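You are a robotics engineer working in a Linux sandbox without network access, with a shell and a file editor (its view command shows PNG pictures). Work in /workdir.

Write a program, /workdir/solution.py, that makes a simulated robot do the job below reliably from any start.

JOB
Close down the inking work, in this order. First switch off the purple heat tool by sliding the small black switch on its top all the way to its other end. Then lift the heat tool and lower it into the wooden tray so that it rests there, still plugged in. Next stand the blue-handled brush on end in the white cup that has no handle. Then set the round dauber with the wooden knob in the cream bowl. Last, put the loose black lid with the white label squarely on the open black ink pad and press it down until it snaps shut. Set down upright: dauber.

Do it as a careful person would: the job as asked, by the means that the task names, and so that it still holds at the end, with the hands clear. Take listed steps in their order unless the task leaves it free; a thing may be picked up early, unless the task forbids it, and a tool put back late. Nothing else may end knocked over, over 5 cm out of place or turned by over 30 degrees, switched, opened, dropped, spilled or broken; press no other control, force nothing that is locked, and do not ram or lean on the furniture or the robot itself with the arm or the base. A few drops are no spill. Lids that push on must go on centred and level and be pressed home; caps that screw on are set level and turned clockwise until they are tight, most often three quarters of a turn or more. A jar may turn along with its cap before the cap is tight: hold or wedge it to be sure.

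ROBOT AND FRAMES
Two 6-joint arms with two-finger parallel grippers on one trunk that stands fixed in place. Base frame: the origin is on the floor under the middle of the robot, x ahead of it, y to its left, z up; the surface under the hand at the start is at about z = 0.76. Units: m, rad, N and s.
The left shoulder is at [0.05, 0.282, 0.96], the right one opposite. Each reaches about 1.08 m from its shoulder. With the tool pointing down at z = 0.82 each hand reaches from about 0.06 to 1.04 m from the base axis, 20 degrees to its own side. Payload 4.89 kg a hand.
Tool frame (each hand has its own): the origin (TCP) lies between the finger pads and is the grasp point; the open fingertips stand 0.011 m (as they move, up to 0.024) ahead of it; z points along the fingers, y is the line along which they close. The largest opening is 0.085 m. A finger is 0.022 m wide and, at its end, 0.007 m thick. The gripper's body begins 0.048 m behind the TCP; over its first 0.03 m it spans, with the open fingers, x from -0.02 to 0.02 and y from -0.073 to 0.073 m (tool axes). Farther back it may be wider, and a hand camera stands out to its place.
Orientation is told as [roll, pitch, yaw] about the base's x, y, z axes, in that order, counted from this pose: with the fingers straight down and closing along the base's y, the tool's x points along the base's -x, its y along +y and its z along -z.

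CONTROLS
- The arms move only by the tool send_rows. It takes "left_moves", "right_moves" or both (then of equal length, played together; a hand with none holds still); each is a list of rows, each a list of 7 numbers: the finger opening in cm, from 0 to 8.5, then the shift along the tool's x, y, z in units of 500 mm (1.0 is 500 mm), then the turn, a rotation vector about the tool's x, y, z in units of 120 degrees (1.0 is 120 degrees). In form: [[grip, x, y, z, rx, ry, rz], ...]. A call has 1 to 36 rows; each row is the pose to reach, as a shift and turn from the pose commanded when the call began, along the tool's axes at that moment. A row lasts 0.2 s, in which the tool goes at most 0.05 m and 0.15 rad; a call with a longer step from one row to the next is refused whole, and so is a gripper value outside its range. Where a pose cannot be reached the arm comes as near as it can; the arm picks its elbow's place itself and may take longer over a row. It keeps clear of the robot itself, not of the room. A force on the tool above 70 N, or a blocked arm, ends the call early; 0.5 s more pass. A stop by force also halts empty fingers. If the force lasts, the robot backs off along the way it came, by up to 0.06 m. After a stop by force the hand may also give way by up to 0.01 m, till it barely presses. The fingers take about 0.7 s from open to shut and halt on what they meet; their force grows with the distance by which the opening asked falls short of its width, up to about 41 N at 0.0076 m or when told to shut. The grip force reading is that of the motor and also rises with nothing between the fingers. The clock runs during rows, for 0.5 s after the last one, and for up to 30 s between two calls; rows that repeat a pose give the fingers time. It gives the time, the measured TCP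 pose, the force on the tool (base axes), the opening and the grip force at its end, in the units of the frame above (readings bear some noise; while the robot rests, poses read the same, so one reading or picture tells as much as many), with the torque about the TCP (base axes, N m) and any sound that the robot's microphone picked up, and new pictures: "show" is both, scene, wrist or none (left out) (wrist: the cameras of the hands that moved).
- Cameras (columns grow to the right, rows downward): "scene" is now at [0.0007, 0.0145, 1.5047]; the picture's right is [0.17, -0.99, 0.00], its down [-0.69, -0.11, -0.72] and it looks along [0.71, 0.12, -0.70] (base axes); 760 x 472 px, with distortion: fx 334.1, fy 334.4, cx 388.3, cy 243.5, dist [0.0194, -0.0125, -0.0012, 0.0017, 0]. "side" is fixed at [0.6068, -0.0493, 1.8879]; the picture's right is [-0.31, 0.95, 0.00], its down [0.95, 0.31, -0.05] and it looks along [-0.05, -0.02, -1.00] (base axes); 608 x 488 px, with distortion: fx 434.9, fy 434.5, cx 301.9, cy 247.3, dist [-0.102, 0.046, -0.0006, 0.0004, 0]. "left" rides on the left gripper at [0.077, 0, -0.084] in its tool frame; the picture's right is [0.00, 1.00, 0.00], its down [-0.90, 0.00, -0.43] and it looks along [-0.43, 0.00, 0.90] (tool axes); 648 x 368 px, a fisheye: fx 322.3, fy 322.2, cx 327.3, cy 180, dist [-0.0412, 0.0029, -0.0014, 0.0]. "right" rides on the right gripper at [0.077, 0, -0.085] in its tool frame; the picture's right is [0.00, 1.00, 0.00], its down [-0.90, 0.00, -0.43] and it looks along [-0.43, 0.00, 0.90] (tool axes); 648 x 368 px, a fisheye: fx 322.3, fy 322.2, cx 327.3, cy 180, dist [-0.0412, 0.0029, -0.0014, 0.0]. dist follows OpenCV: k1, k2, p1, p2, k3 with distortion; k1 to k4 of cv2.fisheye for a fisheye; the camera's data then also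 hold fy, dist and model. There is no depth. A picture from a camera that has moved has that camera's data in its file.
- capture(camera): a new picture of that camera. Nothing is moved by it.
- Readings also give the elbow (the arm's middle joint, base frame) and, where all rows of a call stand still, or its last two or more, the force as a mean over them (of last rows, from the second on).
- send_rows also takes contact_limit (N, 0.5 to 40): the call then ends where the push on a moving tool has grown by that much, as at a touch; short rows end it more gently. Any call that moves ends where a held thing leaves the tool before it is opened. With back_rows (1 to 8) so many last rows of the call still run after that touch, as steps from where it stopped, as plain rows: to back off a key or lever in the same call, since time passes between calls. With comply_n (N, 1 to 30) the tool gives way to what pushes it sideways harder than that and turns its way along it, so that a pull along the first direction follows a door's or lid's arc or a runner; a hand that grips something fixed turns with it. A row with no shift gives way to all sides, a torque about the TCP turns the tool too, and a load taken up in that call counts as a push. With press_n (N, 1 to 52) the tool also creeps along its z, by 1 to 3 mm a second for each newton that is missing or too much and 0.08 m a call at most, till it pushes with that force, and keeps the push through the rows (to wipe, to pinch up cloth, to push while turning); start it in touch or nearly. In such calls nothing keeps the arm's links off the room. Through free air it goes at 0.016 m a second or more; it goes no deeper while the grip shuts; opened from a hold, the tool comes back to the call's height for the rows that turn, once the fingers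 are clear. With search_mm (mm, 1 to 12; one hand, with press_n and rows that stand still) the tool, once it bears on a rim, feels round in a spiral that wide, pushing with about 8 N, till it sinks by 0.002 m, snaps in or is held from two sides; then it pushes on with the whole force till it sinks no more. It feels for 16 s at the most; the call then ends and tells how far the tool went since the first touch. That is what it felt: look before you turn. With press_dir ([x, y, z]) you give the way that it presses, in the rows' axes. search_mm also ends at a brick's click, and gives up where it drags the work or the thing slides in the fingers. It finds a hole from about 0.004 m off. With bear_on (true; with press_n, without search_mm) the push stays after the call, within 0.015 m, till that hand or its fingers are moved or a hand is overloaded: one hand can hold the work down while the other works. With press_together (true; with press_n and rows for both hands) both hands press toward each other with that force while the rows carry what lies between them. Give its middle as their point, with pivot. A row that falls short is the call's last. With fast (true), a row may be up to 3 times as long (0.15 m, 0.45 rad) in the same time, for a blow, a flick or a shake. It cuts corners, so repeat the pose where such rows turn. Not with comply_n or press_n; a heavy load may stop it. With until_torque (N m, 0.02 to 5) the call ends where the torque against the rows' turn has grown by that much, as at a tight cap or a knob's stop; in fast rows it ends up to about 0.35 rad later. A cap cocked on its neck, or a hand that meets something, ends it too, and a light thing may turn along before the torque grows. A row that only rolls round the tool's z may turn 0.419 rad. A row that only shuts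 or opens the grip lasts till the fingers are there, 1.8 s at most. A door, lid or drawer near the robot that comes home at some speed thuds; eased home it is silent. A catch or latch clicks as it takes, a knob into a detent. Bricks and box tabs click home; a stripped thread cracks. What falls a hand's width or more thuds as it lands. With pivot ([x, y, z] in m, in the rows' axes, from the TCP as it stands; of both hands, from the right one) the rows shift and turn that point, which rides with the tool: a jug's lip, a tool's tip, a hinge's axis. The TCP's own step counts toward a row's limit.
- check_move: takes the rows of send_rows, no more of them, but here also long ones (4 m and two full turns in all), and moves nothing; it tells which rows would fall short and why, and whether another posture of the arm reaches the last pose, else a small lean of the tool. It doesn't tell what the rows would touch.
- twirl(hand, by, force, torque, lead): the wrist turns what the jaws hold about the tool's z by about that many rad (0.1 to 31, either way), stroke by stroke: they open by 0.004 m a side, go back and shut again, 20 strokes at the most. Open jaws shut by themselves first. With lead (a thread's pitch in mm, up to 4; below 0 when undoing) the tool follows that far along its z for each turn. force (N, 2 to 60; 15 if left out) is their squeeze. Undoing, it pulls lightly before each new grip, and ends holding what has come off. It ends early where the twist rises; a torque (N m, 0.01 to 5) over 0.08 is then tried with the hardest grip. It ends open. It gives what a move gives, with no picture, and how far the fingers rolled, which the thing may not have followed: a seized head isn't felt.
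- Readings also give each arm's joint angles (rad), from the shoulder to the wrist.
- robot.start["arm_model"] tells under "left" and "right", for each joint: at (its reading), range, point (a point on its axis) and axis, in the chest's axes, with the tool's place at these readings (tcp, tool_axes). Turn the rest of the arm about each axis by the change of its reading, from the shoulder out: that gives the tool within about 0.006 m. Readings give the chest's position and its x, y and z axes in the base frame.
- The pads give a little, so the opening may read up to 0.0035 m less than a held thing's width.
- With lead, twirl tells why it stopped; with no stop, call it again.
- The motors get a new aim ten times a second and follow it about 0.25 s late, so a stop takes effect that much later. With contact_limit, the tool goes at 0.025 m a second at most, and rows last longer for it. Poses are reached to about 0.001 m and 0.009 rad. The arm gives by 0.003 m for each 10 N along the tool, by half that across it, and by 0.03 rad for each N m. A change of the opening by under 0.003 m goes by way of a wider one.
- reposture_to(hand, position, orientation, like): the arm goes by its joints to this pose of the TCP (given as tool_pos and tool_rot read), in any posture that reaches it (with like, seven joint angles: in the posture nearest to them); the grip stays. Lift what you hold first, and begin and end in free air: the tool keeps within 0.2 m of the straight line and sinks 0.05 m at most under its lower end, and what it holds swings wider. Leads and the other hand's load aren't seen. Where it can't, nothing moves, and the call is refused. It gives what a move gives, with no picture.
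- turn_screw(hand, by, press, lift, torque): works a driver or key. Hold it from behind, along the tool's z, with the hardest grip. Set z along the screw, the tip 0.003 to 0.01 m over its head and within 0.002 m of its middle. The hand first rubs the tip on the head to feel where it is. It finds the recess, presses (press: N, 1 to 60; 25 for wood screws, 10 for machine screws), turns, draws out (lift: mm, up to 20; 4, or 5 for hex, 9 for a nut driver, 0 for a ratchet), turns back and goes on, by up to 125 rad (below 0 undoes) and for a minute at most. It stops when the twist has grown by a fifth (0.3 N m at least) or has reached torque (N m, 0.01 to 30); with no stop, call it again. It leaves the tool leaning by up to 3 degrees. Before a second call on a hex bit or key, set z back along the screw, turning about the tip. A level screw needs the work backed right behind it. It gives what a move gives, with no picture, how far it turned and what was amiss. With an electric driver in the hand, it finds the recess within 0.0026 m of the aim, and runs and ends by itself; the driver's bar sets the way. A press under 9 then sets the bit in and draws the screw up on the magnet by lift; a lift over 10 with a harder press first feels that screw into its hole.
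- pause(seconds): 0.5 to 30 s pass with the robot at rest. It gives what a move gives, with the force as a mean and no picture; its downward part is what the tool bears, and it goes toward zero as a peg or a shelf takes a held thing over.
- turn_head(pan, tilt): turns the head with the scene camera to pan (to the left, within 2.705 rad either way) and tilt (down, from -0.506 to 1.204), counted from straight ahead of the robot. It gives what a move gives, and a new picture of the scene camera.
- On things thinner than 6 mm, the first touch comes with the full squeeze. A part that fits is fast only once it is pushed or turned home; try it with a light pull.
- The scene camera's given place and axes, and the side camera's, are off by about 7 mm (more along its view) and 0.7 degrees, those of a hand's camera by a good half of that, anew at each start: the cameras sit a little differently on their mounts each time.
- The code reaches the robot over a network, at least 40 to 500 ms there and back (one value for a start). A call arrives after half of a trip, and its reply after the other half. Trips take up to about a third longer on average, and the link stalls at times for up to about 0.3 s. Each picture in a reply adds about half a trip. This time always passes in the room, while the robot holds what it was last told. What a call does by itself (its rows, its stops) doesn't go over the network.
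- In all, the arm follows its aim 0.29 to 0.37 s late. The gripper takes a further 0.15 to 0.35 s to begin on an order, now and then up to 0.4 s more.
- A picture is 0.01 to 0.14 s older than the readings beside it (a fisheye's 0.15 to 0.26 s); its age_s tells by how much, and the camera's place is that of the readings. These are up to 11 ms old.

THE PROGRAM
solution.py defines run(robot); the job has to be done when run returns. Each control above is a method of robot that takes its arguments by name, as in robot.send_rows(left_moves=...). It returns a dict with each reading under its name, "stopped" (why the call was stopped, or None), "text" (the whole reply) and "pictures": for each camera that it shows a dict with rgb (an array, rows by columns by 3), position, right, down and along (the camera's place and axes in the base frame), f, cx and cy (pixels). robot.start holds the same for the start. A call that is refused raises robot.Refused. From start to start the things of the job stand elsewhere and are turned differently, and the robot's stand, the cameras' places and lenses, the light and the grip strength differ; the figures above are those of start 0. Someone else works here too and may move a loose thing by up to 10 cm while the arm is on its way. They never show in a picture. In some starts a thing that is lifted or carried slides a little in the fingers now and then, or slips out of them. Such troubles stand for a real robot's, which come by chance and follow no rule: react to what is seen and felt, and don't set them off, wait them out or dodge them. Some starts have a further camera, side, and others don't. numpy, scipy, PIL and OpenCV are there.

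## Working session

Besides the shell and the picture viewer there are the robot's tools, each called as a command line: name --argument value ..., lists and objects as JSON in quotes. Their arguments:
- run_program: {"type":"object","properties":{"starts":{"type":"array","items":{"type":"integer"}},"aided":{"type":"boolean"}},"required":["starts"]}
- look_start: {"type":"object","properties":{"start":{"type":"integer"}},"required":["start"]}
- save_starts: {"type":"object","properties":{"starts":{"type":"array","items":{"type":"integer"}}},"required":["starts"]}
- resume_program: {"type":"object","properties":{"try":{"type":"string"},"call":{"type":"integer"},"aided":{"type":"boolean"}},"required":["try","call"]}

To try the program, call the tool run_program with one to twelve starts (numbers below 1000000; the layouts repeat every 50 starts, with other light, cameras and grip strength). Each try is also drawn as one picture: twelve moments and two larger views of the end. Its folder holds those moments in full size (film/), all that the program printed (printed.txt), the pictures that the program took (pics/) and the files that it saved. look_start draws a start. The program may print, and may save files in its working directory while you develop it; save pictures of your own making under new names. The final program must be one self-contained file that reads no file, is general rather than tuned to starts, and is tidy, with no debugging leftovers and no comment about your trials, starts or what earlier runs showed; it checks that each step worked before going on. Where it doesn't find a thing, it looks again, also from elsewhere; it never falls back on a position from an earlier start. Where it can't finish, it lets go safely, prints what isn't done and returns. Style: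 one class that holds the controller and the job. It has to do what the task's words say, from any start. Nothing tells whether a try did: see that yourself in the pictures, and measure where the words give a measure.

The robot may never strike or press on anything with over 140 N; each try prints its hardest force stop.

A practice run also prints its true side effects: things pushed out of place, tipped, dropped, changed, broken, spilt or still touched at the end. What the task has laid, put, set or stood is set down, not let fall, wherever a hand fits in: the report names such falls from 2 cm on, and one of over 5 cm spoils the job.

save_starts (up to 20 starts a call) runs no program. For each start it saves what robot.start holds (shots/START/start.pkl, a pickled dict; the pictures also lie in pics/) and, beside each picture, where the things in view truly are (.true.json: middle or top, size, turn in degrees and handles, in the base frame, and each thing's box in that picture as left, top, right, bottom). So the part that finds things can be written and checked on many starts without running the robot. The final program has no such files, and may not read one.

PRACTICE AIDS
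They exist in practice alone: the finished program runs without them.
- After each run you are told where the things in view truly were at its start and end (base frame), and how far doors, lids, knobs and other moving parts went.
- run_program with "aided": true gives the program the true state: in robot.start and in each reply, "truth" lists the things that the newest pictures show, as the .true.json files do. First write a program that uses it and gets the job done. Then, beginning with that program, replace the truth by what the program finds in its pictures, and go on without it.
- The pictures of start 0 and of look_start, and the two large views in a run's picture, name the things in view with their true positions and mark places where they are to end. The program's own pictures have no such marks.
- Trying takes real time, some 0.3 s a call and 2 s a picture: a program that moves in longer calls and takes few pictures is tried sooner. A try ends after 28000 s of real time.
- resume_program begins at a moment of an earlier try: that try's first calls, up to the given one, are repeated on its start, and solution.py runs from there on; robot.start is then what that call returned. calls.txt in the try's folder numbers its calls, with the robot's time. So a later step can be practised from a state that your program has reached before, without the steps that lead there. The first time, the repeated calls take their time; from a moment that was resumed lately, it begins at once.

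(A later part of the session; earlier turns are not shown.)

```bash
cd /workdir && sed -n 330,780p main.py
```

```text
        here = self.tool(hand)
        for level in np.arange(min(here[2, 3], goal[2, 3]), 1.2, 0.015):
            start, end = (raised(pose, max(level - pose[2, 3], 0)) for pose in (here, goal))
            across = self.path(hand, start, end, 0.025)
            if all(points[:, 2].min() > CLUTTER and self.room(points) > 0.018
                   for points in (placed(pose, body) for pose in (start, *across))):
                break
        if start[2, 3] > here[2, 3] + 0.002:
            self.move(hand, start, 0.025)
        if opening is not None:
            self.opening[hand] = opening
        self.follow(hand, self.path(hand, self.tool(hand), end, 0.025 if self.load else 0.04) + self.path(hand, end, goal, 0.025))

    def allows(self, hand, pose):
        """Whether the arm can come down to a pose, with its wrist and camera off the table."""
        lowest = placed(pose, WRIST)[:, 2].min()
        return lowest > TABLE + 0.02 and self.reaches(hand, pose) and self.reaches(hand, raised(pose, 0.1))

    def choose(self, hand, options, opening, without=None, enough=0.02):
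        """Of pairs of a tool pose and a cost, the index of the best with room round it."""
        body, merits = self.bulk(opening), []
        for pose, cost in options:
            room = self.room(placed(pose, body), without, enough) if self.allows(hand, pose) else -np.inf
            cost += 0.02 * sum(np.exp(-apart(pose, other) / 0.01 - norm((pose - other)[:3, :3])) for other in self.blocked)
            merits.append(room - cost - 0.001 * abs(self.posture(hand, pose)[0][3]))
        if max(merits, default=-np.inf) == -np.inf:
            raise RuntimeError(f"it is out of the {hand} hand's reach")
        return int(np.argmax(merits))

    # ------------------------------------------------------------- cameras

    def view_of(self, hand, picture, tool, opening):
        """A picture of a hand camera, with what is needed to measure in it."""
        given = np.eye(4)
        given[:3] = np.transpose([picture[key] for key in ("right", "down", "along", "position")])
        view = SimpleNamespace(
            given=given, camera=given @ self.mount[hand], dist=picture["dist"],
            colour=np.log(picture["rgb"].astype(np.float32) + 12),
            focus=np.array([picture["f"], picture["fy"]]), middle=np.array([picture["cx"], picture["cy"]]))
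        rows, columns = np.indices(view.colour.shape[:2])
        view.clear = np.uint8(np.hypot(columns - view.middle[0], rows - view.middle[1]) < 325)
        view.clear[[0, -1]] = view.clear[:, [0, -1]] = 0
        return self.hiding(view, [placed(tool, part) for part in self.fingers(opening)])

    def look(self, hand):
        """Take a picture at rest. What the hand holds is masked, as it is and as if it had sunk."""
        self.follow(hand, [self.tool(hand)] * 2)
        picture = self.robot.capture(camera=hand)["pictures"][hand]
        view = self.view_of(hand, picture, self.tool(hand), self.width(hand))
        if self.load and self.load.hand == hand:
            if self.load.name == "lid":
                self.measure_load(view)
            for sunk in (0, 0.008):
                view = self.without(view, self.load.name, raised(self.tool(hand) @ self.load.pose, -sunk))
        return view

    def viewpoint(self, spot, yaw, distance, pitch=0.0):
        """The tool pose that has a spot in the clear upper part of the picture."""
        ahead = LENS + distance * unit(np.array([-0.16 if self.load else -0.27, 0, 1]))
        return shifted(*spot) @ turned("ZY", (yaw, pitch)) @ DOWN @ shifted(*-ahead)

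    def look_at(self, hand, spot, yaw, distance):
        """Look at a spot from the direction nearest to yaw that the arm can manage."""
        options = [(self.viewpoint(spot, yaw + turn, distance, pitch), abs(turn) / 50 + abs(pitch) / 20)
                   for turn, pitch in product(np.radians(range(-180, 180, 30)), (0, -0.25, -0.5))]
        self.travel(hand, options[self.choose(hand, options, self.width(hand))][0])
        return self.look(hand)

    @staticmethod
    def project(view, points):
        local = (points - view.camera[:3, 3]) @ view.camera[:3, :3]
        radius = np.hypot(local[..., 0], local[..., 1]) + 1e-9
        angle = np.arctan2(radius, local[..., 2])
        bent = angle * np.polyval([*view.dist[::-1], 1], np.minimum(angle, 1.5) ** 2)
        return local[..., :2] * (bent / radius)[..., None] * view.focus + view.middle

    @staticmethod
    def sample(image, pixels):
        return cv2.remap(image, np.float32(pixels), None, cv2.INTER_LINEAR)

    @staticmethod
    def plane(middle, span, height, cell):
        """A level grid of points, with x along its columns and y along its rows."""
        xs, ys = (np.arange(-reach, reach, cell) + at for at, reach in zip(middle, span))
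        return np.stack(np.broadcast_arrays(xs, ys[:, None], height), axis=-1)

    def outline(self, view, points, count=60):
        """Points round a convex body as the camera sees it, their pixels and outward normals."""
        rays = points - view.camera[:3, 3]
        ahead = unit(unit(rays).mean(axis=0))
        right = unit(np.cross(view.camera[:3, 1], ahead))
        flat = rays @ np.transpose([right, np.cross(ahead, right)]) / (rays @ ahead)[:, None]
        ring = cv2.convexHull(np.float32(flat), returnPoints=False)[:, 0]
        ring = np.append(ring, ring[0])
        way = np.append(0, np.cumsum(norm(np.diff(flat[ring], axis=0), axis=1)))
        stops = (np.arange(count) + np.array([[0.5], [0.4], [0.6]])) * way[-1] / count
        places = np.stack([np.interp(stops, way, column) for column in points[ring].T], axis=-1)
        pixels, before, after = self.project(view, places)
        return places[0], pixels, unit((after - before)[:, ::-1] * (1, -1))

    def hiding(self, view, bodies, margin=4):
        """A copy of a view in which the pixels that convex bodies cover tell nothing."""
        clear = view.clear.copy()
        for points in bodies:
            _, pixels, normals = self.outline(view, points)
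            cv2.fillPoly(clear, [np.int32(pixels + margin * normals)], 0)
        return SimpleNamespace(**{**vars(view), "clear": clear})

    def without(self, view, name, pose):
        return self.hiding(view, [placed(pose, points) for points, _ in THINGS[name].parts], 3)

    def matches(self, views, middle, cell=0.001, half=12, reach=16):
        """Corners seen in two views: the two views' numbers and where each puts it on the table."""
        grid, maps, found = self.plane(middle, (0.35, 0.35), TABLE, cell), [], []
        for view in views:
            pixels = self.project(view, grid)
            grey = self.sample(np.exp(view.colour).mean(axis=-1), pixels)
            clear = cv2.erode(self.sample(view.clear, pixels), np.ones((15, 15)), borderValue=0)
            clear[:half + reach] = clear[-half - reach:] = clear[:, :half + reach] = clear[:, -half - reach:] = 0
            corners = cv2.goodFeaturesToTrack(grey, 400, 0.004, 8, mask=clear, blockSize=7)
            maps.append((grey, clear, [] if corners is None else corners[:, 0].astype(int)))
        for pair in combinations(range(len(views)), 2):
            (one, _, corners), (other, clear, _) = (maps[number] for number in pair)
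            for u, v in corners:
                if not clear[v, u]:
                    continue
                window, patch = (image[v - size:v + size + 1, u - size:u + size + 1]
                                 for image, size in ((other, half + reach), (one, half)))
                score = cv2.matchTemplate(window, patch, cv2.TM_CCOEFF_NORMED)
                _, top, _, (x, y) = cv2.minMaxLoc(score)
                if top < 0.8 or min(x, y) < 1 or max(x, y) >= 2 * reach:
                    continue
                low, high = score[[y, y - 1], [x - 1, x]], score[[y, y + 1], [x + 1, x]]
                shift = np.array([x, y]) - reach + (high - low) / (4 * top - 2 * low - 2 * high + 1e-6)
                score[max(y - 4, 0):y + 5, max(x - 4, 0):x + 5] = 0
                if score.max() < top - 0.04:
                    found.append((pair, (grid[v, u], grid[v, u] + np.append(shift * cell, 0))))
        if len(found) < 20:
            raise RuntimeError("the camera shows too little of the table")
        return (np.array(column) for column in zip(*found))

    def calibrate(self, hand, views, middle):
        """Correct the camera's mount so that rays to the same corner meet, near the table top.

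        Returns the middle of those corners.
        """
        pairs, places = self.matches(views, middle)
        given, cameras = (np.array([getattr(view, key) for view in views])[pairs] for key in ("given", "camera"))
        rays = unit(np.einsum("nkij,nki->nkj", cameras[..., :3, :3], places - cameras[..., :3, 3]))

        def misfit(step):
            poses = given @ nudged(step)
            first, second = np.einsum("nkij,nkj->kni", poses[..., :3, :3], rays)
            base, normal = poses[:, 1, :3, 3] - poses[:, 0, :3, 3], np.cross(first, second)
            depth = (np.cross(base, second) * normal).sum(axis=1) / (normal ** 2).sum(axis=1)
            height = poses[:, 0, 2, 3] + depth * first[:, 2] - TABLE - 0.001
            gap = (base * unit(normal)).sum(axis=1) / depth * views[0].focus[0]
            return np.concatenate([gap, 150 * height, 100 * step[:3], 60 * step[3:]])

        step = np.zeros(6)
        for scale in (2, 0.8, 0.35):
            step = least_squares(misfit, step, loss="cauchy", f_scale=scale, x_scale=0.001).x
        self.mount[hand] = nudged(step)
        for view in views:
            view.camera = view.given @ self.mount[hand]
        return np.median(places[:, 0], axis=0)

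    def survey(self, hand):
        """Four views from high up that cover a hand's half of the table."""
        side, views = SIDE[hand], []
        for x, y, yaw, pitch in ((0.5, 0.22, 0, 0.15), (0.68, 0.38, 1.6, -0.1), (0.82, 0.22, 0, -0.2), (0.68, 0.08, -1.6, 0.1)):
            self.travel(hand, self.viewpoint((x, y * side, TABLE), yaw * side, 0.42, pitch))
            views.append(self.look(hand))
        return views

    def prepare(self):
        """Look the table over with each hand in turn, calibrate its camera and find the things."""
        overview = []
        for hand in SIDE:
            self.park(hand)
        for hand in SIDE:
            views, middle = self.survey(hand), (0.68, 0.15 * SIDE[hand])
            spot = self.calibrate(hand, views, middle)
            views += [self.look_at(hand, spot, yaw * SIDE[hand], 0.23) for yaw in (-1.3, 0.3)]
            self.calibrate(hand, views, middle)
            overview += views
            self.park(hand)
        for name in ("heat tool", "tray", "brush", "cup", "bowl", "dauber", "lid"):
            self.find(name, overview)
        if "dauber" in self.at and self.at["dauber"][2, 3] > TABLE + PAD_TOP / 2:
            self.find("pad", overview, self.at["dauber"][:2, 3], (0.03, 0.03))

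    # ------------------------------------------------------------- finding

    def edges(self, view, parts, pose, reach):
        """A row for each visible outline point: place, normal, its edge's offset and strength, its share."""
        outlines = [self.outline(view, placed(pose, points)) for points, _ in parts]
        offsets, found = np.arange(-reach - 1.5, reach + 1.6, 0.5), []
        for (places, pixels, normals), (_, tone) in zip(outlines, parts):
            bare = np.ones(len(pixels), bool)
            for (_, others, _), (_, other_tone) in zip(outlines, parts):
                if others is not pixels and other_tone is tone:
                    bare &= [cv2.pointPolygonTest(np.float32(others), tuple(at), True) < -1 for at in pixels]
            track = pixels[:, None] + offsets[:, None] * normals[:, None]
            clear, shade = self.sample(view.clear, track), self.sample(view.colour, track) @ tone
            drop = (shade[:, :-4] - shade[:, 4:]) * clear[:, :-4] * clear[:, 4:]
            merit = drop / (1 + (offsets[2:-2] / reach) ** 2)
            if tone is PLAIN:
                drop = abs(drop)
                merit = np.tanh(2 * drop)
                merit[:, 5:] -= 1.2 * np.maximum.accumulate(merit, axis=1)[:, :-5]
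            best = np.argmax(merit[:, 1:-1], axis=1)
            low, top, high = (drop[np.arange(len(best)), best + k] for k in range(3))
            fine = np.clip((high - low) / np.maximum(4 * top - 2 * low - 2 * high, 1e-6), -1, 1)
            rows = np.column_stack([places, normals, offsets[3 + best] + fine / 2, np.clip(top / 0.3, 0, 1),
                                    np.full(len(best), 1 / max(bare.sum(), 20))])
            found.append(rows[bare & (clear[:, len(offsets) // 2] > 0)])
        return np.vstack(found)

    def fit(self, name, views, pose, slack=FLAT, reach=12.0, axes=None):
        """Refine a pose; give it and the share of the visible outline that lies on edges.

        The slack counts in the given axes, else in the base's axes at the thing's origin.
        """
        parts, slack, total = THINGS[name].parts, np.array(slack, float), np.zeros(6)
        axes = shifted(*pose[:3, 3]) if axes is None else axes
        if not THINGS[name].period and stands(pose):
            slack[5] = 0
        for span in (reach, reach, reach / 2, 3.0, 2.0):
            slopes, seen = [], []
            for view in views:
                rows = self.edges(view, parts, pose, span)
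                moved = [placed(axes @ nudged(step) @ inv(axes), rows[:, :3]) for step in np.diag(slack) * 0.01]
                flow = self.project(view, np.array(moved)) - self.project(view, rows[:, :3])
                slopes.append((flow * rows[:, 3:5]).sum(axis=-1).T * 100)
                seen.append(rows[:, 5:])
            slopes, (offset, strength, share) = np.vstack(slopes), np.vstack(seen).T
            step, scale = np.zeros(6), span
            for _ in range(6):
                weight = (strength / (1 + ((offset - slopes @ step) / scale) ** 2)) ** 2 / 4
                normal = (slopes.T * weight) @ slopes + np.eye(6)
                step = np.linalg.solve(normal, slopes.T @ (weight * offset) - total)
                scale = max(scale * 0.75, span / 3, 1.0)
            total += step
            pose = axes @ nudged(step * slack) @ inv(axes) @ pose
        hits = strength * (abs(offset - slopes @ step) < 1.5)
        return pose, hits @ share / max(share.sum(), 0.3 * len(parts))

    def best_fit(self, name, views, starts, *terms):
        return max((self.fit(name, views, start, *terms) for start in starts), key=lambda fit: fit[1])

    def candidates(self, name, views, middle, span, stance, cell=0.0025):
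        """Places at which edges follow the outline seen from above: poses to start a fit from, and a score."""
        model, (points, tone) = THINGS[name], THINGS[name].sign
        ring = cv2.convexHull(np.float32(placed(stance, points)[:, :2]))[:, 0]
        centre = (ring.min(axis=0) + ring.max(axis=0)) / 2
        size = int(norm(ring - centre, axis=1).max() / cell) + 4
        grid = self.plane(middle, np.add(span, size * cell), TABLE + placed(stance, (0, 0, model.level))[2], cell)
        field, cover = np.zeros((3, *grid.shape[:2]), np.float32), 0.3
        for view in views:
            pixels = self.project(view, grid)
            shade = cv2.GaussianBlur(view.colour @ np.float32(tone), (0, 0), 1.3)
            down, across = np.gradient(cv2.GaussianBlur(self.sample(shade, pixels), (0, 0), 0.7))
            clear, steep = cv2.erode(self.sample(view.clear, pixels), np.ones((5, 5))), np.hypot(across, down)
            field += np.array([across, down, steep]) * clear / (steep + 0.1)
            cover += clear
        field /= cover
        period = model.period if stands(stance) else 2 * np.pi
        flips = np.linspace(0, 2 * np.pi, 12 if period > model.period else 2 if period > np.pi else 1, endpoint=False)
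        yaws, scores = np.arange(0, min(period, np.pi) or 1e-9, 2 / size), []
        for yaw in yaws:
            stamp = np.zeros((2 * size + 1, 2 * size + 1), np.uint8)
            corners = (ring - centre) @ turned("z", yaw)[:2, :2].T / cell + size
            cv2.fillConvexPoly(stamp, np.int32(corners * 16), 1, shift=4)
            down, across = np.gradient(cv2.GaussianBlur(np.float32(stamp), (0, 0), 0.7))
            length, inside = np.hypot(across, down).sum(), np.float32(cv2.erode(stamp, np.ones((7, 7))))
            # Edges inside the outline count against a dark, even thing.
            stamps = across / length, down / length, -inside / (inside.sum() + 1) * (0.5 if tone is DARK else 0)
            scores.append(sum(cv2.matchTemplate(*pair, cv2.TM_CCORR) for pair in zip(field, stamps)))
        best, turn = np.max(scores, axis=0), np.argmax(scores, axis=0)
        for _ in range(3):
            _, score, _, (column, row) = cv2.minMaxLoc(best)
            place = shifted(*grid[row + size, column + size, :2], TABLE) @ turned("z", yaws[turn[row, column]])
            yield [place @ turned("z", flip) @ shifted(*-centre) @ stance for flip in flips], score
            cv2.circle(best, (column, row), 8, -1, -1)

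    def sightings(self, name, views, middle=(0.66, 0.08), span=(0.36, 0.56)):
        """Search views for a thing; give pairs of a quality and a pose, the best first."""
        found = []
        for stance in THINGS[name].stances:
            for starts, score in self.candidates(name, views, middle, span, stance):
                pose, support = self.best_fit(name, views, starts, FLAT, 8.0)
                # It may lie on or lean against something else.
                propped, better = self.fit(name, views, pose, FREE)
                if better > max(support + 0.15, 0.5) and propped[2, 3] > TABLE - 0.002:
                    pose, support = propped, better
                if name == "heat tool":
                    support *= 0.8 + 0.2 * self.switch_on(views, pose)[1]
                found.append((support * min(score / 0.22, 1) * (1 if stands(stance) else 0.9), pose))
        return sorted(found, key=lambda entry: -entry[0])

    def find(self, name, views, *area):
        """Note where views show a thing; tell whether they do."""
        quality, pose = self.sightings(name, views, *area)[0]
        there = quality > THINGS[name].least
        if there:
            self.at[name] = pose
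        return there

    def find_near(self, hand, name, pose, reach, distance):
        views = [self.look_at(hand, (*pose[:2, 3], TABLE), yaw, distance) for yaw in (-1.3, 0, 1.3)]
        return self.find(name, views, pose[:2, 3], (reach, reach))

    def seek(self, hand, name):
        """Look for a thing round its last place, then wherever views from high up hint at it."""
        if self.load and self.load.name == "heat tool":
            # Carried about, it would sweep the table with its cord.
            self.put_back()
        last = self.at.get(name)
        if last is not None and self.safely(self.find_near, hand, name, last, 0.16, 0.3):
            # If it has not moved, the view that missed it was a poor one.
            if apart(last, self.at[name]) < 0.008 and abs(turn_between(last, self.at[name], THINGS[name].period)) < 0.1:
                self.strictness[name] *= 0.6
            return
        views = []
        for surveyor in sorted(SIDE, key=lambda side: side != hand):
            views += self.survey(surveyor)
            self.park(surveyor)
            for quality, pose in self.sightings(name, views)[:3]:
                if quality > 0.35 and self.safely(self.find_near, hand, name, pose, 0.06, 0.22):
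                    return
            self.park(hand)
        self.at.pop(name, None)
        raise RuntimeError(f"the {name} is not to be seen")

    def pose_of(self, hand, name):
        if name not in self.at:
            self.seek(hand, name)
        return self.at[name]

    def track(self, name, views, least=0.55, update=True):
        """Tell whether a thing is still at its place, and refine that."""
        pose, support = self.fit(name, views, self.at[name])
        there = support > least * self.strictness[name] and apart(pose, self.at[name]) < 0.012
        if there and update and support > least:
            self.at[name] = pose
        return there

    def confirm(self, hand, name, views, least=0.55, update=True):
        """Go on only if a thing is still at its place; else find it again and begin the step anew."""
        if not self.track(name, views, least, update):
            self.seek(hand, name)
            raise RuntimeError(f"the {name} was not seen at its place")

    def measure_load(self, view):
        """Measure how the thing in the hand sits between the fingers."""
        tool = self.tool(self.load.hand)
        known = tool @ self.load.pose
        pose, support = self.fit(self.load.name, [view], known, GRIPPED, 12.0, tool)
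        slid, better = self.best_fit(self.load.name, [view], [raised(known, -0.005), raised(known, 0.005)], GRIPPED, 12.0, tool)
        if better > support + 0.08:
            pose, support = slid, better
        if support > 0.5:
            self.load.pose = inv(tool) @ pose

    def switch_on(self, views, pose):
        """The switch's place along a heat tool, and how well it is seen."""
        starts = [pose @ shifted(x) for x in (SWITCH_ON, SWITCH_OFF)]
        switch, support = self.best_fit("switch", views, starts, (0.005, 0.005, 0, 0, 0, 0), 6.0)
        return (inv(pose) @ switch)[0, 3], support

    def note_roll(self, views):
        """Note how far the heat tool has rolled: if its switch is not on top, its feet tell."""
        name = "heat tool"
        pose = self.at[name] @ turned("x", -roll_of(self.at[name]))
        if self.switch_on(views, pose)[1] < 0.5:
            pose, _ = self.best_fit(name, views, [pose, pose @ shifted(0.045) @ turned("z", np.pi)], FREE)
            starts = [pose @ turned("x", roll) for roll in (-2.05, -1.5, 1.5, 2.05)]
            pose, _ = self.best_fit("feet", views, starts, (0, 0, 0, 0.05, 0, 0), 5.0, pose)
        self.at[name] = pose

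    def dark_lines(self, views, middle, reach, cell=0.002):
        """A function that tells, for places on the table, how much a thin line like the cord darkens them."""
        grid = self.plane(middle, (reach, reach), TABLE + 0.003, cell)
        line, cover = np.zeros((2, *grid.shape[:2]))
        for view in views:
            pixels = self.project(view, grid)
            shade = self.sample(view.colour, pixels).max(axis=-1)
            filled = cv2.morphologyEx(shade, cv2.MORPH_CLOSE, np.ones((7, 7)))
            clear = self.sample(view.clear, pixels)
            line += clear * np.minimum(filled - shade, 0.5)
            cover += clear
        line = cv2.GaussianBlur((line + 0.02) / (cover + 0.2), (0, 0), 0.8)
        return lambda places: map_coordinates(line, ((places[:, :2] - grid[0, 0, :2]) / cell).T[::-1], order=1)

    def trace_cord(self, views, pose, length=0.5, step=0.01):
        """Follow the cord from the heat tool's rear along the darkest thin line.

        Returns a row for each step: x, y and heading.
        """
        rear = placed(pose, (0.1, 0, 0))[:2]
        darkness = self.dark_lines(views, rear, length + 0.02)
        bends = np.linspace(-0.5, 0.5, 11)
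        paths = np.array([[[*rear, yaw_of(pose) + bend]] for bend in bends * 2])
        scores = np.zeros(len(paths))
        for _ in range(round(length / step)):
            paths, scores = np.repeat(paths, len(bends), axis=0), np.repeat(scores, len(bends))
            bend = np.resize(bends, len(paths))
            heading = paths[:, -1, 2] + bend
            place = paths[:, -1, :2] + step * np.column_stack([np.cos(heading), np.sin(heading)])
            fresh = norm(paths[:, :-3, :2] - place[:, None], axis=-1).min(axis=1, initial=1) > 0.015
            scores = scores + fresh * darkness(place) - 0.3 * bend ** 2
            paths = np.append(paths, np.column_stack([place, heading])[:, None], axis=1)
            order = np.argsort(-scores)
            _, first = np.unique(np.round(paths[order, -1] / (0.003, 0.003, 0.25)), axis=0, return_index=True)
            keep = order[np.sort(first)[:600]]
            paths, scores = paths[keep], scores[keep]
        return paths[0]

    # ------------------------------------------------------------ handling

    def approach(self, hand, name, grips, opening, width):
        """Hover over the best of some grips on a thing, once the thing is seen to be there.

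        Grips are pairs of a tool pose in the thing's frame and a cost; the chosen pose is
        returned, drawn back so far that fingers shut to the thing's width clear what it lies on.
        """
        tips, place = np.vstack(self.fingers(width)), self.pose_of(hand, name)
        options, body = [], placed(place, THINGS[name].cloud)
        for grip, cost in grips:
            pose = place @ grip
            floor = body[norm(body[:, :2] - pose[:2, 3], axis=1) < 0.04, 2].min()
            if pose[2, 2] < -0.6:
                short = max(max(floor, TABLE) + 0.0005 - placed(pose, tips)[:, 2].min(), 0)
                options.append((pose @ shifted(z=short / pose[2, 2]), cost))
        pose = options[self.choose(hand, options, opening, name)][0]
        self.travel(hand, raised(pose, 0.1), opening)
        self.confirm(hand, name, [self.look(hand)], THINGS[name].least)
        return inv(place) @ pose

    def descend(self, hand, name, grip):
        """Come down to a pose on a thing, looking on the way whether it stays there."""
        for height in (0.035, 0.0):
            self.lower(hand, raised(self.at[name] @ grip, height))
            self.confirm(hand, name, [self.look(hand)], 0.4 if height else 0.3, update=height > 0)
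        self.settle(hand, self.at[name] @ grip)

    def pick(self, hand, name, grip, widths):
        """Grip a thing from over it; it must be within widths between the fingers."""
        opening = self.opening[hand]
        self.descend(hand, name, grip)
```

```bash
cd /workdir && sed -n 780,1210p main.py
```

```text
        self.descend(hand, name, grip)
        self.jaws(hand, 0)
        if not widths[0] < self.width(hand) < widths[1]:
            self.jaws(hand, opening)
            raise RuntimeError(f"the fingers missed the {name}")
        pose = inv(grip)
        pose[[0, 2], 3] = (inv(self.tool(hand)) @ self.at[name])[[0, 2], 3]
        self.load = SimpleNamespace(hand=hand, name=name, pose=pose, width=self.width(hand), origin=self.at[name])
        self.strictness[name] = 1.0

    def over(self, site, spot, height=0.0):
        """The tool pose that holds the load over a spot, given in a site's frame."""
        return raised(self.at[site] @ spot @ inv(self.load.pose), height)

    def bring(self, site, spot, height, ahead=0.0):
        """Carry the load over a spot, looking at the site from a little ahead on the camera's side."""
        hand, goal = self.load.hand, self.over(site, spot, height)
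        self.travel(hand, shifted(*unit(goal[:2, 0]) * ahead) @ goal)
        self.confirm(hand, site, [self.look(hand)], 0.5)
        self.move(hand, self.over(site, spot, height), 0.02)

    def set_down(self, site, spot, force, gap, aside=0.0):
        """Lower the load onto a spot until it bears, and let go.

        If it bears too early, as on a rim, it is set down that far aside along its own x.
        """
        hand = self.load.hand
        self.lower(hand, self.over(site, spot, 0.03))
        self.confirm(hand, site, [self.look(hand)], 0.3, update=False)
        if self.touch_down(hand, self.over(site, spot), force, 0.008) > 0.0065 and aside:
            spot = spot @ shifted(aside)
            self.rise(hand, 0.01)
            self.move(hand, self.over(site, spot, 0.028))
            self.touch_down(hand, self.over(site, spot), force, 0.008)
        self.release(self.at[site] @ spot, gap)

    def release(self, pose, gap):
        """Open the fingers by a gap and note the pose in which the load stays."""
        hand = self.load.hand
        self.at[self.load.name], self.load = pose, None
        self.jaws(hand, min(self.width(hand) + gap, WIDE))

    def put_back(self):
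        """Set the load down where it came from."""
        hand, goal = self.load.hand, self.load.origin @ inv(self.load.pose)
        self.travel(hand, raised(goal, 0.025))
        self.touch_down(hand, goal, 2, 0.025)
        self.release(self.load.origin, 0.015)

    def may_be_in(self, name, site, reach=0.08):
        """Whether a thing is near a site, or else lost from sight."""
        return site in self.at and (name not in self.at or apart(self.at[name], self.at[site]) < reach)

    # ----------------------------------------------------------- heat tool

    @staticmethod
    def tool_grips(along, height, rolls=(0, -0.3, 0.3)):
        return [(shifted(along) @ turned("XZY", (roll, flip, pitch)) @ DOWN @ shifted(z=-height),
                 (abs(roll) + abs(pitch)) / 30)
                for flip, roll, pitch in product((0, np.pi), rolls, (0, -0.3, 0.3))]

    def switch_off(self):
        """Rest the shut fingertips on the switch and draw it to the rear."""
        hand, name = "right", "heat tool"
        grips = [(shifted(z=SWITCH_TOP + 0.012) @ grip, cost) for grip, cost in self.tool_grips(0, self.fingertip(0))]
        grip = self.approach(hand, name, grips, WIDE, 0)
        place, support = self.switch_on([self.look(hand)], self.at[name])
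        grip = shifted(place if support > 0.6 else SWITCH_ON) @ grip
        self.jaws(hand, 0)
        self.descend(hand, name, grip)
        if abs(self.touch_down(hand, raised(self.tool(hand), -0.012), 3, 0.008)) > 0.006:
            raise RuntimeError("the fingertips missed the switch")
        self.rise(hand, -0.0025)
        self.move(hand, shifted(*self.at[name][:3, 0] * 0.017) @ self.tool(hand), 0.002)
        self.rise(hand, 0.03)
        self.travel(hand, raised(self.at[name] @ grip, 0.05), WIDE)

    def is_switched_off(self):
        views = [self.look("right")]
        if "heat tool" not in self.at or not self.track("heat tool", views):
            return False
        place, support = self.switch_on(views, self.at["heat tool"])
        return support > 0.6 and place > SWITCH_OFF - 0.003

    @staticmethod
    def tray_spots(grip):
        """The heat tool's poses in the tray, either way round and as upright as the hand can lean."""
        lean = np.arctan2(grip[1, 2], -grip[2, 2])
        roll = np.clip(lean, -0.7, 0.7) - lean
        height = TRAY_FLOOR + 0.03 * np.cos(roll) + 0.018 * abs(np.sin(roll))
        rest = shifted(-0.009, -0.015 * np.sign(roll), height) @ turned("x", roll)
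        return [turned("z", flip) @ rest for flip in (0, np.pi)]

    def tool_route(self, cord, grip):
        """The cost and the tool poses of the best way over the tray: in reach, and uncurling the cord."""
        start, onward, routes = self.at["heat tool"], cord[25:40, 2].mean(), []
        away = onward + wrap(CORD_WAY - onward)
        for spot in self.tray_spots(grip):
            end = self.at["tray"] @ spot
            yaw = away + wrap(yaw_of(end) - away)
            stops = np.linspace((*start[:2, 3], yaw_of(start), roll_of(start)), (*end[:2, 3], yaw, roll_of(end)), 13)
            poses = [shifted(x, y, CARRY_LEVEL) @ turned("ZX", angles) @ grip for x, y, *angles in stops]
            routes.append((abs(yaw - away) + 5 * sum(not self.reaches("right", pose) for pose in poses), poses))
        return min(routes, key=lambda route: route[0])

    def lift_tool(self):
        """Pick the heat tool up and carry it over the tray; if it lies on its side, grip it beside the switch."""
        hand, name = "right", "heat tool"
        for needed in (name, "tray"):
            self.pose_of(hand, needed)
        views = self.survey(hand)
        self.confirm(hand, name, views, 0.4, update=False)
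        self.note_roll(views)
        views = [self.without(view, name, self.at[name]) for view in views]
        self.confirm(hand, "tray", views, 0.4, update=False)
        for paper in PAPERS:
            if paper not in self.homes and self.find(paper, self.bare(views), *CORD_ZONE):
                self.homes[paper] = self.at[paper]
        cord, roll = self.trace_cord(views, self.at[name]), roll_of(self.at[name])
        if stands(self.at[name]):
            grips, opening = self.tool_grips(0.012, -0.003), 0.072
        else:
            self.rightings += 1
            grips, opening = self.tool_grips(0.042, 0, [0.55 * np.sign(roll) - roll]), 0.066
        grips = [(grip, cost + self.tool_route(cord, grip)[0] / 300) for grip, cost in grips]
        grip = self.approach(hand, name, grips, opening, 0.05)
        self.pick(hand, name, grip, (0.044, 0.06))
        self.tour(hand, self.tool_route(cord, grip)[1])

    def twist(self):
        """The torque with which the cord tries to roll the held heat tool."""
        torques = [self.robot.pause(seconds=0.5)["right_ft_torque"] for _ in range(16)]
        return np.mean(torques, axis=0) @ (self.tool("right") @ self.load.pose)[:3, 0]

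    def untwist(self, spot, twist):
        """Turn the heat tool end for end with its cord's twist, or else lift the loops out; give its spot."""
        hand, poses = "right", [self.over("tray", spot, 0.1)]
        turns = [turned("z", angle) @ spot for angle in np.linspace(0, np.pi * np.sign(twist), 13)]
        if all(self.reaches(hand, self.over("tray", turn, 0.1)) for turn in turns):
            spot, poses = turns[-1], [self.over("tray", turn, 0.1) for turn in turns]
        else:
            poses.append(self.over("tray", spot, 0.38))
        self.tour(hand, poses)
        return spot

    def stow_tool(self):
        hand = "right"
        if not self.load:
            self.lift_tool()
        spot = min(self.tray_spots(inv(self.load.pose)),
                   key=lambda spot: norm((self.over("tray", spot) - self.tool(hand))[:3, :3]))
        self.bring("tray", spot, 0.07, 0.04)
        self.lower(hand, self.over("tray", spot, 0.03))
        twist = self.twist()
        if abs(twist) > TIPPING_TWIST:
            spot = self.untwist(spot, twist)
            self.bring("tray", spot, 0.07, 0.04)
        self.set_down("tray", spot, 5, 0.02, -0.006)
        self.withdraw(hand)

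    def is_in_tray(self):
        """On its side the heat tool passes only if it cannot be righted. A jolted switch is put back."""
        hand, name = "right", "heat tool"
        if name not in self.at or not self.may_be_in(name, "tray"):
            return False
        spot, yaw = placed(self.at["tray"], (0, 0, 0.03)), yaw_of(self.at["tray"])
        views = [self.look_at(hand, spot, wrap(yaw + turn), 0.25) for turn in (np.pi / 2, 0)]
        if not (self.track(name, views) or self.find(name, views, spot[:2], (0.1, 0.1))):
            return False
        self.note_roll(views)
        self.confirm(hand, "tray", [self.without(view, name, self.at[name]) for view in views])
        tray, pose = self.at["tray"], self.at[name]
        if apart(tray, pose) > 0.035 or abs(turn_between(tray, pose, np.pi)) > 0.3:
            return False
        if not stands(pose):
            return self.rightings > 3
        place, support = self.switch_on(views, pose)
        if support > 0.6 and place < SWITCH_OFF - 0.004:
            self.switch_off()
        return True

    # --------------------------------------------------------------- brush

    @staticmethod
    def brush_grips():
        """Leaning grips with the camera over the end that will go down, the bristles if it can be."""
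        return [(turned("z", flip) @ shifted(along) @ turned("y", 0.44) @ DOWN,
                 abs(along - 0.025) / 5 + 0.003 * flip)
                for flip, along in product((0, np.pi), (0.025, 0.045, 0.06))]

    def stand_brush(self):
        hand = "left"
        if not self.load:
            self.pick(hand, "brush", self.approach(hand, "brush", self.brush_grips(), 0.028, 0.01), (0.004, 0.021))
            self.rise(hand, 0.06, 0.02)
        cup = self.pose_of(hand, "cup")
        end = np.sign(self.load.pose[0, 0])
        spots, options = [], []
        for yaw in np.radians(range(-180, 180, 15)):
            spot = shifted(z=CUP_FLOOR) @ turned("ZY", (yaw, 0.3 - np.pi / 2)) @ shifted(BRUSH_END) @ turned("z", np.pi * (end > 0))
            handle = placed(cup @ turned("z", yaw), (0.07, 0, 0))[:2]
            others = [norm(handle - self.at[name][:2, 3]) for name in ("dauber", "bowl", "lid") if name in self.at]
            spots.append(spot)
            options.append((self.over("cup", spot), -min([0.16, *others]) / 5))
        spot = spots[self.choose(hand, options, 0.03, "cup")]
        yaw = yaw_of(self.over("cup", spot) @ DOWN)
        self.confirm(hand, "cup", [self.look_at(hand, placed(cup, (0, 0, 0.04)), yaw, 0.24)])
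        self.travel(hand, self.over("cup", spot, 0.1))
        if self.move(hand, self.over("cup", spot, 0.035), 0.004, contact_limit=2):
            raise RuntimeError("the brush met the cup's rim")
        self.set_down("cup", spot, 1.5, 0.02)
        self.withdraw(hand)

    def is_in_cup(self):
        if not self.may_be_in("brush", "cup", 0.12):
            return False
        spot, yaw = placed(self.at["cup"], (0, 0, 0.1)), self.posture("left", self.tool("left"))[0][[0, 3]].sum()
        views = [self.look_at("left", spot, yaw + turn, 0.24) for turn in (0, 1.5)]
        self.confirm("left", "cup", views)
        views = [self.without(view, "cup", self.at["cup"]) for view in views]
        starts = [self.at["cup"] @ turned("z", yaw) @ shifted(-0.02, 0, CUP_FLOOR) @ turned("y", 0.55 - np.pi / 2)
                  @ shifted(BRUSH_END) @ turned("z", flip)
                  for yaw, flip in product(np.radians(range(0, 360, 15)), (0, np.pi))]
        pose, support = self.best_fit("brush", views, starts, FREE)
        if support > 0.55:
            self.at["brush"] = pose
        return support > 0.55

    # -------------------------------------------------------------- dauber

    @staticmethod
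    def dauber_grips(pose):
        """Round the disc if it stands, else slantwise round the knob: shallow if a rim props it up."""
        if stands(pose):
            return [(shifted(z=0.01) @ turned("ZY", (yaw, pitch)) @ DOWN @ shifted(z=-0.021), -pitch / 30)
                    for yaw, pitch in product(np.radians(range(-90, 91, 30)), (0, -0.25))]
        below, back = np.arctan2(-pose[2, 1], -pose[2, 0]), 0.021 if pose[2, 2] > 0.3 else 0.012
        return [(shifted(z=0.053) @ turned("ZYZ", (below, -slant, flip)) @ DOWN @ shifted(z=-back), abs(slant - 1.1) / 50)
                for slant, flip in product((0.8, 0.95, 1.1, 1.25), (0, np.pi))]

    def set_dauber(self):
        hand, name = "left", "dauber"
        spots = [shifted(z=BOWL_FLOOR) @ turned("z", yaw) for yaw in np.radians(range(-180, 180, 15))]
        if not self.load:
            bowl, pose = self.pose_of(hand, "bowl"), self.pose_of(hand, name)
            if not stands(pose):
                # A hand that holds the knob slantwise has no view of the bowl.
                self.confirm(hand, "bowl", [self.look_at(hand, bowl[:3, 3], 0, 0.24)])
            grips = [(grip, cost) for grip, cost in self.dauber_grips(pose)
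                     if any(self.allows(hand, bowl @ spot @ grip) for spot in spots)]
            grip = self.approach(hand, name, grips, 0.055 if stands(pose) else 0.042, 0.025)
            self.pick(hand, name, grip, (0.018, 0.038))
            self.rise(hand, 0.03, 0.015)
        self.pose_of(hand, "bowl")
        spot = spots[self.choose(hand, [(self.over("bowl", spot), 0) for spot in spots], 0.043)]
        if stands(self.load.origin):
            self.bring("bowl", spot, 0.065)
            self.set_down("bowl", spot, 2, 0.01)
        else:
            self.travel(hand, self.over("bowl", spot, 0.05))
            self.touch_down(hand, self.over("bowl", spot), 2, 0.008)
            self.release(self.at["bowl"] @ spot, 0.01)
        self.withdraw(hand)

    def is_in_bowl(self):
        if not self.may_be_in("dauber", "bowl"):
            return False
        views = [self.look_at("left", placed(self.at["bowl"], (0, 0, 0.02)), 0, 0.2)]
        self.confirm("left", "bowl", views)
        starts = [self.at["bowl"] @ shifted(x, y, BOWL_FLOOR) for x, y in product((0, -0.01, 0.01), repeat=2)]
        pose, support = self.best_fit("dauber", views, starts)
        if support > 0.53:
            self.at["dauber"] = pose
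        return support > 0.53

    # ----------------------------------------------------------------- lid

    def lid_grips(self):
        """Grips across the lid with the fingertips level with its rim."""
        return [(shifted(along) @ turned("ZY", (flip, pitch)) @ DOWN @ shifted(z=-self.fingertip(0.069)),
                 abs(along) / 3 + abs(pitch) / 30)
                for flip, along, pitch in product((0, np.pi), (0, -0.02, 0.02), (0, -0.3, 0.3))]

    def has_snapped(self):
        return "snap" in self.heard

    def press_lid(self, hand, goal, force):
        self.settle(hand, raised(goal, 0.01))
        if self.touch_down(hand, goal, 4, pace=0.001) < -0.004:
            raise RuntimeError("the lid did not meet the pad")
        self.follow(hand, [self.tool(hand)] * 8, press_n=force)
        self.rise(hand, force * 0.0004)

    def close_pad(self):
        """Lower the lid onto the pad and press; if it does not snap, press its middle with the fingertips."""
        hand = "left"
        if self.has_snapped():
            return
        if not self.load:
            if not self.may_be_in("lid", "pad", 0.12):
                self.confirm(hand, "pad", [self.look_at(hand, self.pose_of(hand, "pad")[:3, 3], 0, 0.2)])
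            self.pick(hand, "lid", self.approach(hand, "lid", self.lid_grips(), 0.081, 0.069), (0.063, 0.073))
            self.rise(hand, 0.04, 0.015)
        self.pose_of(hand, "pad")
        spots = [shifted(z=LID_SHUT) @ turned("z", flip) for flip in (0, np.pi)]
        spot = spots[self.choose(hand, [(self.over("pad", spot), 0) for spot in spots], WIDE, "pad")]
        self.bring("pad", spot, 0.055, -0.03)
        self.lower(hand, self.over("pad", spot, 0.018))
        self.look(hand)
        self.press_lid(hand, self.over("pad", spot), 18)
        self.release(self.at["pad"] @ spot, 0.013)
        self.rise(hand, 0.05)
        if not self.has_snapped():
            self.jaws(hand, 0)
            top = placed(self.at["lid"], (0, 0, THINGS["lid"].level))
            goal = shifted(*top - placed(self.tool(hand), (0, 0, self.fingertip(0)))) @ self.tool(hand)
            self.move(hand, raised(goal, 0.02))
            self.press_lid(hand, goal, 30)
            self.travel(hand, raised(goal, 0.06), WIDE)
        if not self.has_snapped():
            self.seek(hand, "lid")
            raise RuntimeError("the lid does not snap shut")

    def is_shut(self):
        if not self.has_snapped():
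            return False
        self.pose_of("left", "lid")
        self.confirm("left", "lid", [self.look("left")])
        return self.may_be_in("lid", "pad", 0.008)

    # --------------------------------------------------------------- paper

    def bare(self, views):
        """Views in which what may lie on the papers, or pass for them, is masked."""
        for name in self.at.keys() & {"heat tool", "tray", "lid"}:
            views = [self.without(view, name, self.at[name]) for view in views]
        return views

    def stray_papers(self):
        return [name for name, home in self.homes.items()
                if apart(self.at[name], home) > 0.04 or abs(turn_between(self.at[name], home, np.pi)) > np.radians(25)]

    def paper_holds(self, name):
        """Tool poses with both fingertips on a paper, each with its opening and the table that they cover."""
        edge = THINGS[name].cloud[:, :2].max(axis=0)
        for opening, x, y, yaw in product((0.07, 0.045, 0.02), (0, -0.025, 0.025), (0, -0.017, 0.017),
                                          np.radians(range(-180, 180, 30))):
            grip = shifted(x, y) @ turned("z", yaw) @ DOWN @ shifted(z=-self.fingertip(opening))
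            across = opening / 2 + np.linspace(-0.004, 0.012, 5)
            prints = placed(grip, list(product(np.linspace(-0.015, 0.015, 7), [*across, *-across], [0])))
            if (abs(prints[:, :2]) < edge + 0.006).all():
                yield grip, opening, prints

    def slide_papers_back(self):
        """Set the fingertips on a paper that the cord has dragged and draw it home, clear of the cord."""
        hand = "right"
        for name in self.stray_papers():
            views = self.bare([self.look_at(hand, self.at[name][:3, 3], 0, 0.24)])
            if not self.track(name, views):
                raise RuntimeError(f"the {name} was not seen at its place")
            start, home = self.at[name], self.homes[name]
            way = np.append((home - start)[:2, 3], turn_between(start, home, np.pi))
            route = [shifted(*start[:2, 3] + (x, y), TABLE) @ turned("z", yaw_of(start) + yaw)
                     for x, y, yaw in np.linspace(0, way, 12)]
            darkness, options = self.dark_lines(views, start[:2, 3], 0.25), []
            holds = [hold for hold in self.paper_holds(name) if self.reaches(hand, route[-1] @ hold[0])]
            for grip, opening, prints in holds:
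                hindered = np.mean([darkness(placed(pose, prints)).max() for pose in route])
                options.append((route[0] @ grip, (darkness(placed(start, prints)).max() + hindered) / 10 - opening / 10))
            grip, opening, _ = holds[self.choose(hand, options, 0.05)]
            self.travel(hand, raised(route[0] @ grip, 0.02), opening)
            if abs(self.touch_down(hand, route[0] @ grip, 2)) > 0.004:
                raise RuntimeError(f"the fingertips missed the {name}")
            self.move(hand, route[-1] @ inv(route[0]) @ self.tool(hand), 0.004, press_n=4)
            self.rise(hand, 0.03)

    def are_papers_home(self):
        views = self.bare(self.survey("right"))
        for name, home in self.homes.items():
            self.at[name] = home
            if not (self.track(name, views, 0.5) or self.find(name, views, *CORD_ZONE)):
                closer = self.bare([self.look_at("right", home[:3, 3], yaw, 0.3) for yaw in (-1.3, 0, 1.3)])
                if not (self.track(name, closer, 0.4) or self.find(name, closer, *CORD_ZONE)):
                    raise RuntimeError(f"the {name} is not to be seen")
        return not self.stray_papers()

    # ------------------------------------------------------------- the job

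    def safely(self, action, *arguments):
        """What an action gives, or False if it runs into trouble."""
        try:
            result = action(*arguments)
        except (RuntimeError, self.robot.Refused) as trouble:
            print(f"Trouble: {trouble}.")
            return False
        return result is None or result

    def attempt(self, act, is_done):
        """Do a step until it is seen to be done; tell whether it is."""
        self.heard = ""
        for _ in range(12):
            self.safely(act)
            if not self.load and self.safely(is_done):
                return True
        if self.load:
            self.safely(self.put_back)
        return False

    def run(self):
        steps = [("right", "switch off the heat tool", self.switch_off, self.is_switched_off),
                 ("right", "lay the heat tool in the tray", self.stow_tool, self.is_in_tray),
                 ("left", "stand the brush in the cup", self.stand_brush, self.is_in_cup),
                 ("left", "set the dauber in the bowl", self.set_dauber, self.is_in_bowl),
                 ("left", "shut the ink pad with its lid", self.close_pad, self.is_shut),
                 ("right", "slide back the paper that the cord dragged", self.slide_papers_back, self.are_papers_home)]
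        self.safely(self.prepare) or self.safely(self.prepare)
        while steps:
            hand, _, act, is_done = steps[0]
            done = self.attempt(act, is_done)
            if done:
                steps.pop(0)
            if not (done and steps and steps[0][0] == hand):
                self.safely(self.park, hand)
            if not done:
                break
        for _, wording, _, _ in steps:
            print(f"Not done: {wording}.")


def run(robot):
    InkingJob(robot).run()
```

```bash
cd /workdir && cat mk.sh lg.sh dev.py tw.py | head -200
```

```text
#!/bin/bash
# build a dev solution.py; extra python lines as arguments
cd /workdir; sed 's/^        quality, pose = self.sightings(name, views, \*area).*/&; self.quality = quality/' main.py > solution.py; cat dev.py >> solution.py; for l in "$@"; do echo "$l" >> solution.py; done
python3 -c "import ast;ast.parse(open('/workdir/solution.py').read())"
#!/bin/bash
# short digest of run folders
for d in "$@"; do echo "== $d"; grep -E "Trouble|DROP|MOVED|STOP|False|END (kraft|white|pink|square|scrap|black|rins|dye|tray)|Not done|Error|cpu" $d/log.txt | grep -v "touch .* False" | cut -c1-190 | head -${N:-30}; done


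# ---------------------------------------------------------------- dev wrapper
import pickle, time, traceback, builtins
_N={'heat tool':'heat tool','tray':'tray for finished cards','brush':'wash brush','cup':'rinsing cup','dauber':'ink dauber','bowl':'dye bowl','pad':'black ink pad','lid':'ink pad lid','card':'kraft backing card','tag':'white tag'}
_LOG=open('log.txt','w')
def print(*a): builtins.print(*a,file=_LOG,flush=True)
np.set_printoptions(precision=1,suppress=True,linewidth=200)
class Spy:
    def __init__(s,robot):
        s.r=robot; s.start=robot.start; s.Refused=robot.Refused; s.truth={}; s.first={}; s.calls=0; s.job=None; s.t=0; s.other=None; s.take(s.start)
    def take(s,o):
        s.t=o.get('t',s.t)
        for th in o.get('truth') or []:
            n=th['name']
            if n=='ink pad lid':
                if s.other is None and th['centre'][2]>0.772 and th['centre'][0]>0.88: s.other=th['centre']
                if s.other is not None and norm(np.subtract(s.other,th['centre']))<0.01: continue
            old=s.truth.get(n); s.first.setdefault(n,th); s.truth[n]=th
            held=s.job and s.job.load and _N[s.job.load.name]==n
            if old and 'cord' not in n and 'switch' not in n and not held and not getattr(s,'was',None)==n and norm(np.subtract(old['centre'],th['centre']))>0.004:
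                print('   MOVED',n,old['centre'],old.get('yaw'),'->',th['centre'],th.get('yaw'),th.get('tilt'))
            if held: s.was=n
            elif getattr(s,'was',None)==n: s.was=None
        for l in o['text'].split('\n'):
            if 'heard' in l: print('  ',l)
        if o.get('stopped') and 'as much as was asked' not in o['stopped']: print('   STOP',o['stopped'][:160])
        return o
    def __getattr__(s,k):
        def f(**kw):
            s.calls+=1; return s.take(getattr(s.r,k)(**kw))
        return f
class Dev(InkingJob):
    n=0
    def err(s,name,p):
        t=s.robot.truth.get(_N.get(name))
        if not t: return ''
        c=placed(p,{'dauber':(0,0,0.035),'lid':(0,0,0.0065),'cup':(0,0,0.04),'bowl':(0,0,0.0215),'tray':(0,0,0.0125),'pad':(0,0,0.0085),'heat tool':(0,0,-0.002)}.get(name,(0,0,0)))
        per=THINGS[name].period; dy=(yaw_of(p)-np.radians(t['yaw'])+per/2)%per-per/2 if per else 0
        return f"err {(c-t['centre'])*1000} {np.degrees(dy):.1f} tilt {t['tilt']}"
    def view_of(s,hand,picture,tool,opening):
        import inspect
        tag='-'.join([f.function for f in inspect.stack()[1:8] if f.function not in('look','f','g','run','attempt','<listcomp>','<module>')][:2][::-1])
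        P=dict(picture); P.update(tool=(tool[:3,3],tool[:3,:3]),truth=dict(s.robot.truth),hand=hand,tag=tag,width=opening,mount=s.mount[hand],at=dict(s.at),load=s.load and dict(vars(s.load)))
        pickle.dump(P,open(f'{s.n:02d}_{tag}.pkl','wb')); s.tag=f'{s.n:02d} c{s.robot.calls} {tag}'; s.n+=1
        return super().view_of(hand,picture,tool,opening)
    def fit(s,*a,**k):
        s.last=super().fit(*a,**k); s.sup=s.last[1]; return s.last
    def best_fit(s,name,*a,**k):
        r=super().best_fit(name,*a,**k); s.sup=r[1]
        if not getattr(s,'finding',0): print('  ',s.tag,'best',name,round(r[1],2),s.err(name,r[0]))
        return r
    def switch_on(s,*a):
        r=super().switch_on(*a)
        if not getattr(s,'finding',0): print('   switch at',round(r[0]*1000,1),s.robot.truth.get('heat tool switch',{}).get('now'))
        return r
    def sightings(s,*a,**k):
        s.finding=1; r=super().sightings(*a,**k); s.finding=0; return r
    def find(s,name,*a,**k):
        s.finding=1; r=super().find(name,*a,**k); s.finding=0
        print('  ',s.tag,'find',name,r,round(getattr(s,'quality',0),2),s.err(name,s.at[name]) if r else ''); return r
    def track(s,name,*a,**k):
        r=super().track(name,*a,**k); print('  ',s.tag,'track',name,r,round(s.last[1],2),s.err(name,s.last[0])); return r
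    def measure_load(s,view):
        s.finding=1; super().measure_load(view); s.finding=0
    def look(s,hand):
        v=super().look(hand); L=s.load
        if L and L.hand==hand:
            T=s.tool(hand); print('  ',s.tag,'load',L.name,round(s.sup,2) if L.name=='lid' else '',s.err(L.name,T@L.pose),'w',round(s.width(hand)*1000,1))
        return v
    def touch_down(s,*a,**k):
        r=super().touch_down(*a,**k); print('   touch',round(r*1000,1),bool(s.now['stopped'])); return r
    dropped=()
    def follow(s,hand,poses,**k):
        D=globals().get('DROP',{})
        if s.load and s.load.name in D and s.load.name not in s.dropped and not k and apart(poses[0],poses[-1])>0.06 and (s.load.name!='brush' or apart(poses[-1],s.at['cup'])<0.2):
            rng=np.random.default_rng(int(np.abs(s.robot.start['right_tool_pos']).sum()*1e4)+len(s.load.name)+globals().get('SEED',0))
            s.dropped+=(s.load.name,); lo,hi,tilt=D[s.load.name]; fr=rng.uniform(lo,hi); n=max(int(len(poses)*fr),1)
            super().follow(hand,poses[:n])
            if tilt: s.move(hand,s.tool(hand)@shifted(z=0.02)@turned('y',tilt*rng.choice([-1,1]))@shifted(z=-0.02))
            print('   DROP',s.load.name,round(fr,2),s.tool(hand)[:3,3]*1000)
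            L=s.load; s.load=None; s.jaws(hand,min(s.width(hand)+0.02,WIDE)); s.at[L.name]=shifted(*s.tool(hand)[:2,3],TABLE)@THINGS[L.name].stances[0]; s.jaws(hand,0)
            raise RuntimeError('injected drop')
        r=super().follow(hand,poses,**k)
        if 'press_n' in k and hand=='right': print('   press',r,s.now[hand+'_wrist_force'],(s.tool(hand)-poses[-1])[:3,3]*1000,s.opening[hand])
        return r
    def twist(s):
        r=super().twist(); print('   TWIST',round(r,3),'spin',round(s.posture('right',s.tool('right'))[0][3],2)); return r
    def untwist(s,spot,twist):
        r=super().untwist(spot,twist); print('   UNTWIST','turn' if r is not spot else 'lift'); s.again=1; return r
    def set_down(s,site,spot,*a):
        if site=='tray' and s.__dict__.pop('again',0): s.lower('right',s.over('tray',spot,0.03)); s.twist()
        return super().set_down(site,spot,*a)
    def note_roll(s,views):
        s.finding=1; super().note_roll(views); s.finding=0; print('   ROLL',round(np.degrees(roll_of(s.at['heat tool']))),s.err('heat tool',s.at['heat tool']))
    def press_lid(s,hand,goal,force):
        if s.load and globals().get('WEAK'): force=WEAK
        return super().press_lid(hand,goal,force)
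    def trace_cord(s,*a,**k):
        r=super().trace_cord(*a,**k); np.save('cord.npy',r); print('   cord',np.degrees(r[::10,2]).round()); return r
    def attempt(s,*a):
        f=[x for x in a if callable(x)][0]; print('STEP',f.__name__,'call',s.robot.calls,'t',s.robot.t)
        if f.__name__==globals().get('STOP_AT'):
            s.look_at('right',(0.62,-0.3,TABLE),0,0.42); s.look_at('right',(0.62,-0.3,TABLE),-1.6,0.42); raise SystemExit
        if f.__name__ in globals().get('SKIP',()): return True
        r=super().attempt(*a); print('RESULT',f.__name__,r); return r
def run(robot):
    spy=Spy(robot); j=spy.job=Dev(spy); t=time.process_time()
    try: j.run()
    except SystemExit: pass
    except Exception: print(traceback.format_exc()); builtins.print('CRASH')
    for n,th in spy.truth.items():
        a=spy.first[n]; d=norm(np.subtract(a['centre'],th['centre'])); y=abs((th.get('yaw',0)-a.get('yaw',0)+90)%180-90)
        if (d>0.004 or y>5) and 'cord' not in n: print('END',n,f'moved {d*1000:.0f} turned {y:.0f}',th['centre'],th.get('tilt'),th.get('now',''))
    print('cpu',round(time.process_time()-t),'t',spy.t,'pics',j.n)
import pickle,glob,re,sys,numpy as np
for d in sys.argv[1:]:
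    log=open(d+'/log.txt').read(); seg=log[log.index('STEP stow_tool'):log.index('RESULT stow_tool')]
    touch=re.findall(r'touch (\S+)',seg); tw=re.findall(r'TWIST (.*)',seg)
    out=[]
    for f in (sorted(glob.glob(d+'/*set_down.pkl'))[0],sorted(glob.glob(d+'/*is_in_tray*.pkl'))[-1]):
        t=pickle.load(open(f,'rb'))['truth']; h,s,tr=t['heat tool'],t['heat tool switch'],t['tray for finished cards']
        a=np.radians(h['yaw']); R=np.array([[np.cos(a),np.sin(a)],[-np.sin(a),np.cos(a)]])
        off=R@np.subtract(h['centre'],tr['centre'])[:2]*1000; sw=R@np.subtract(s['centre'],h['centre'])[:2]*1000
        out.append(f"off {off[0]:5.1f} {off[1]:4.1f} z {h['centre'][2]} tilt {h['tilt']:2d} sw {sw[1]:4.1f}")
    print(d[-3:],out[0][:9],touch,out[1],'yaw',h['yaw'],tw)
```

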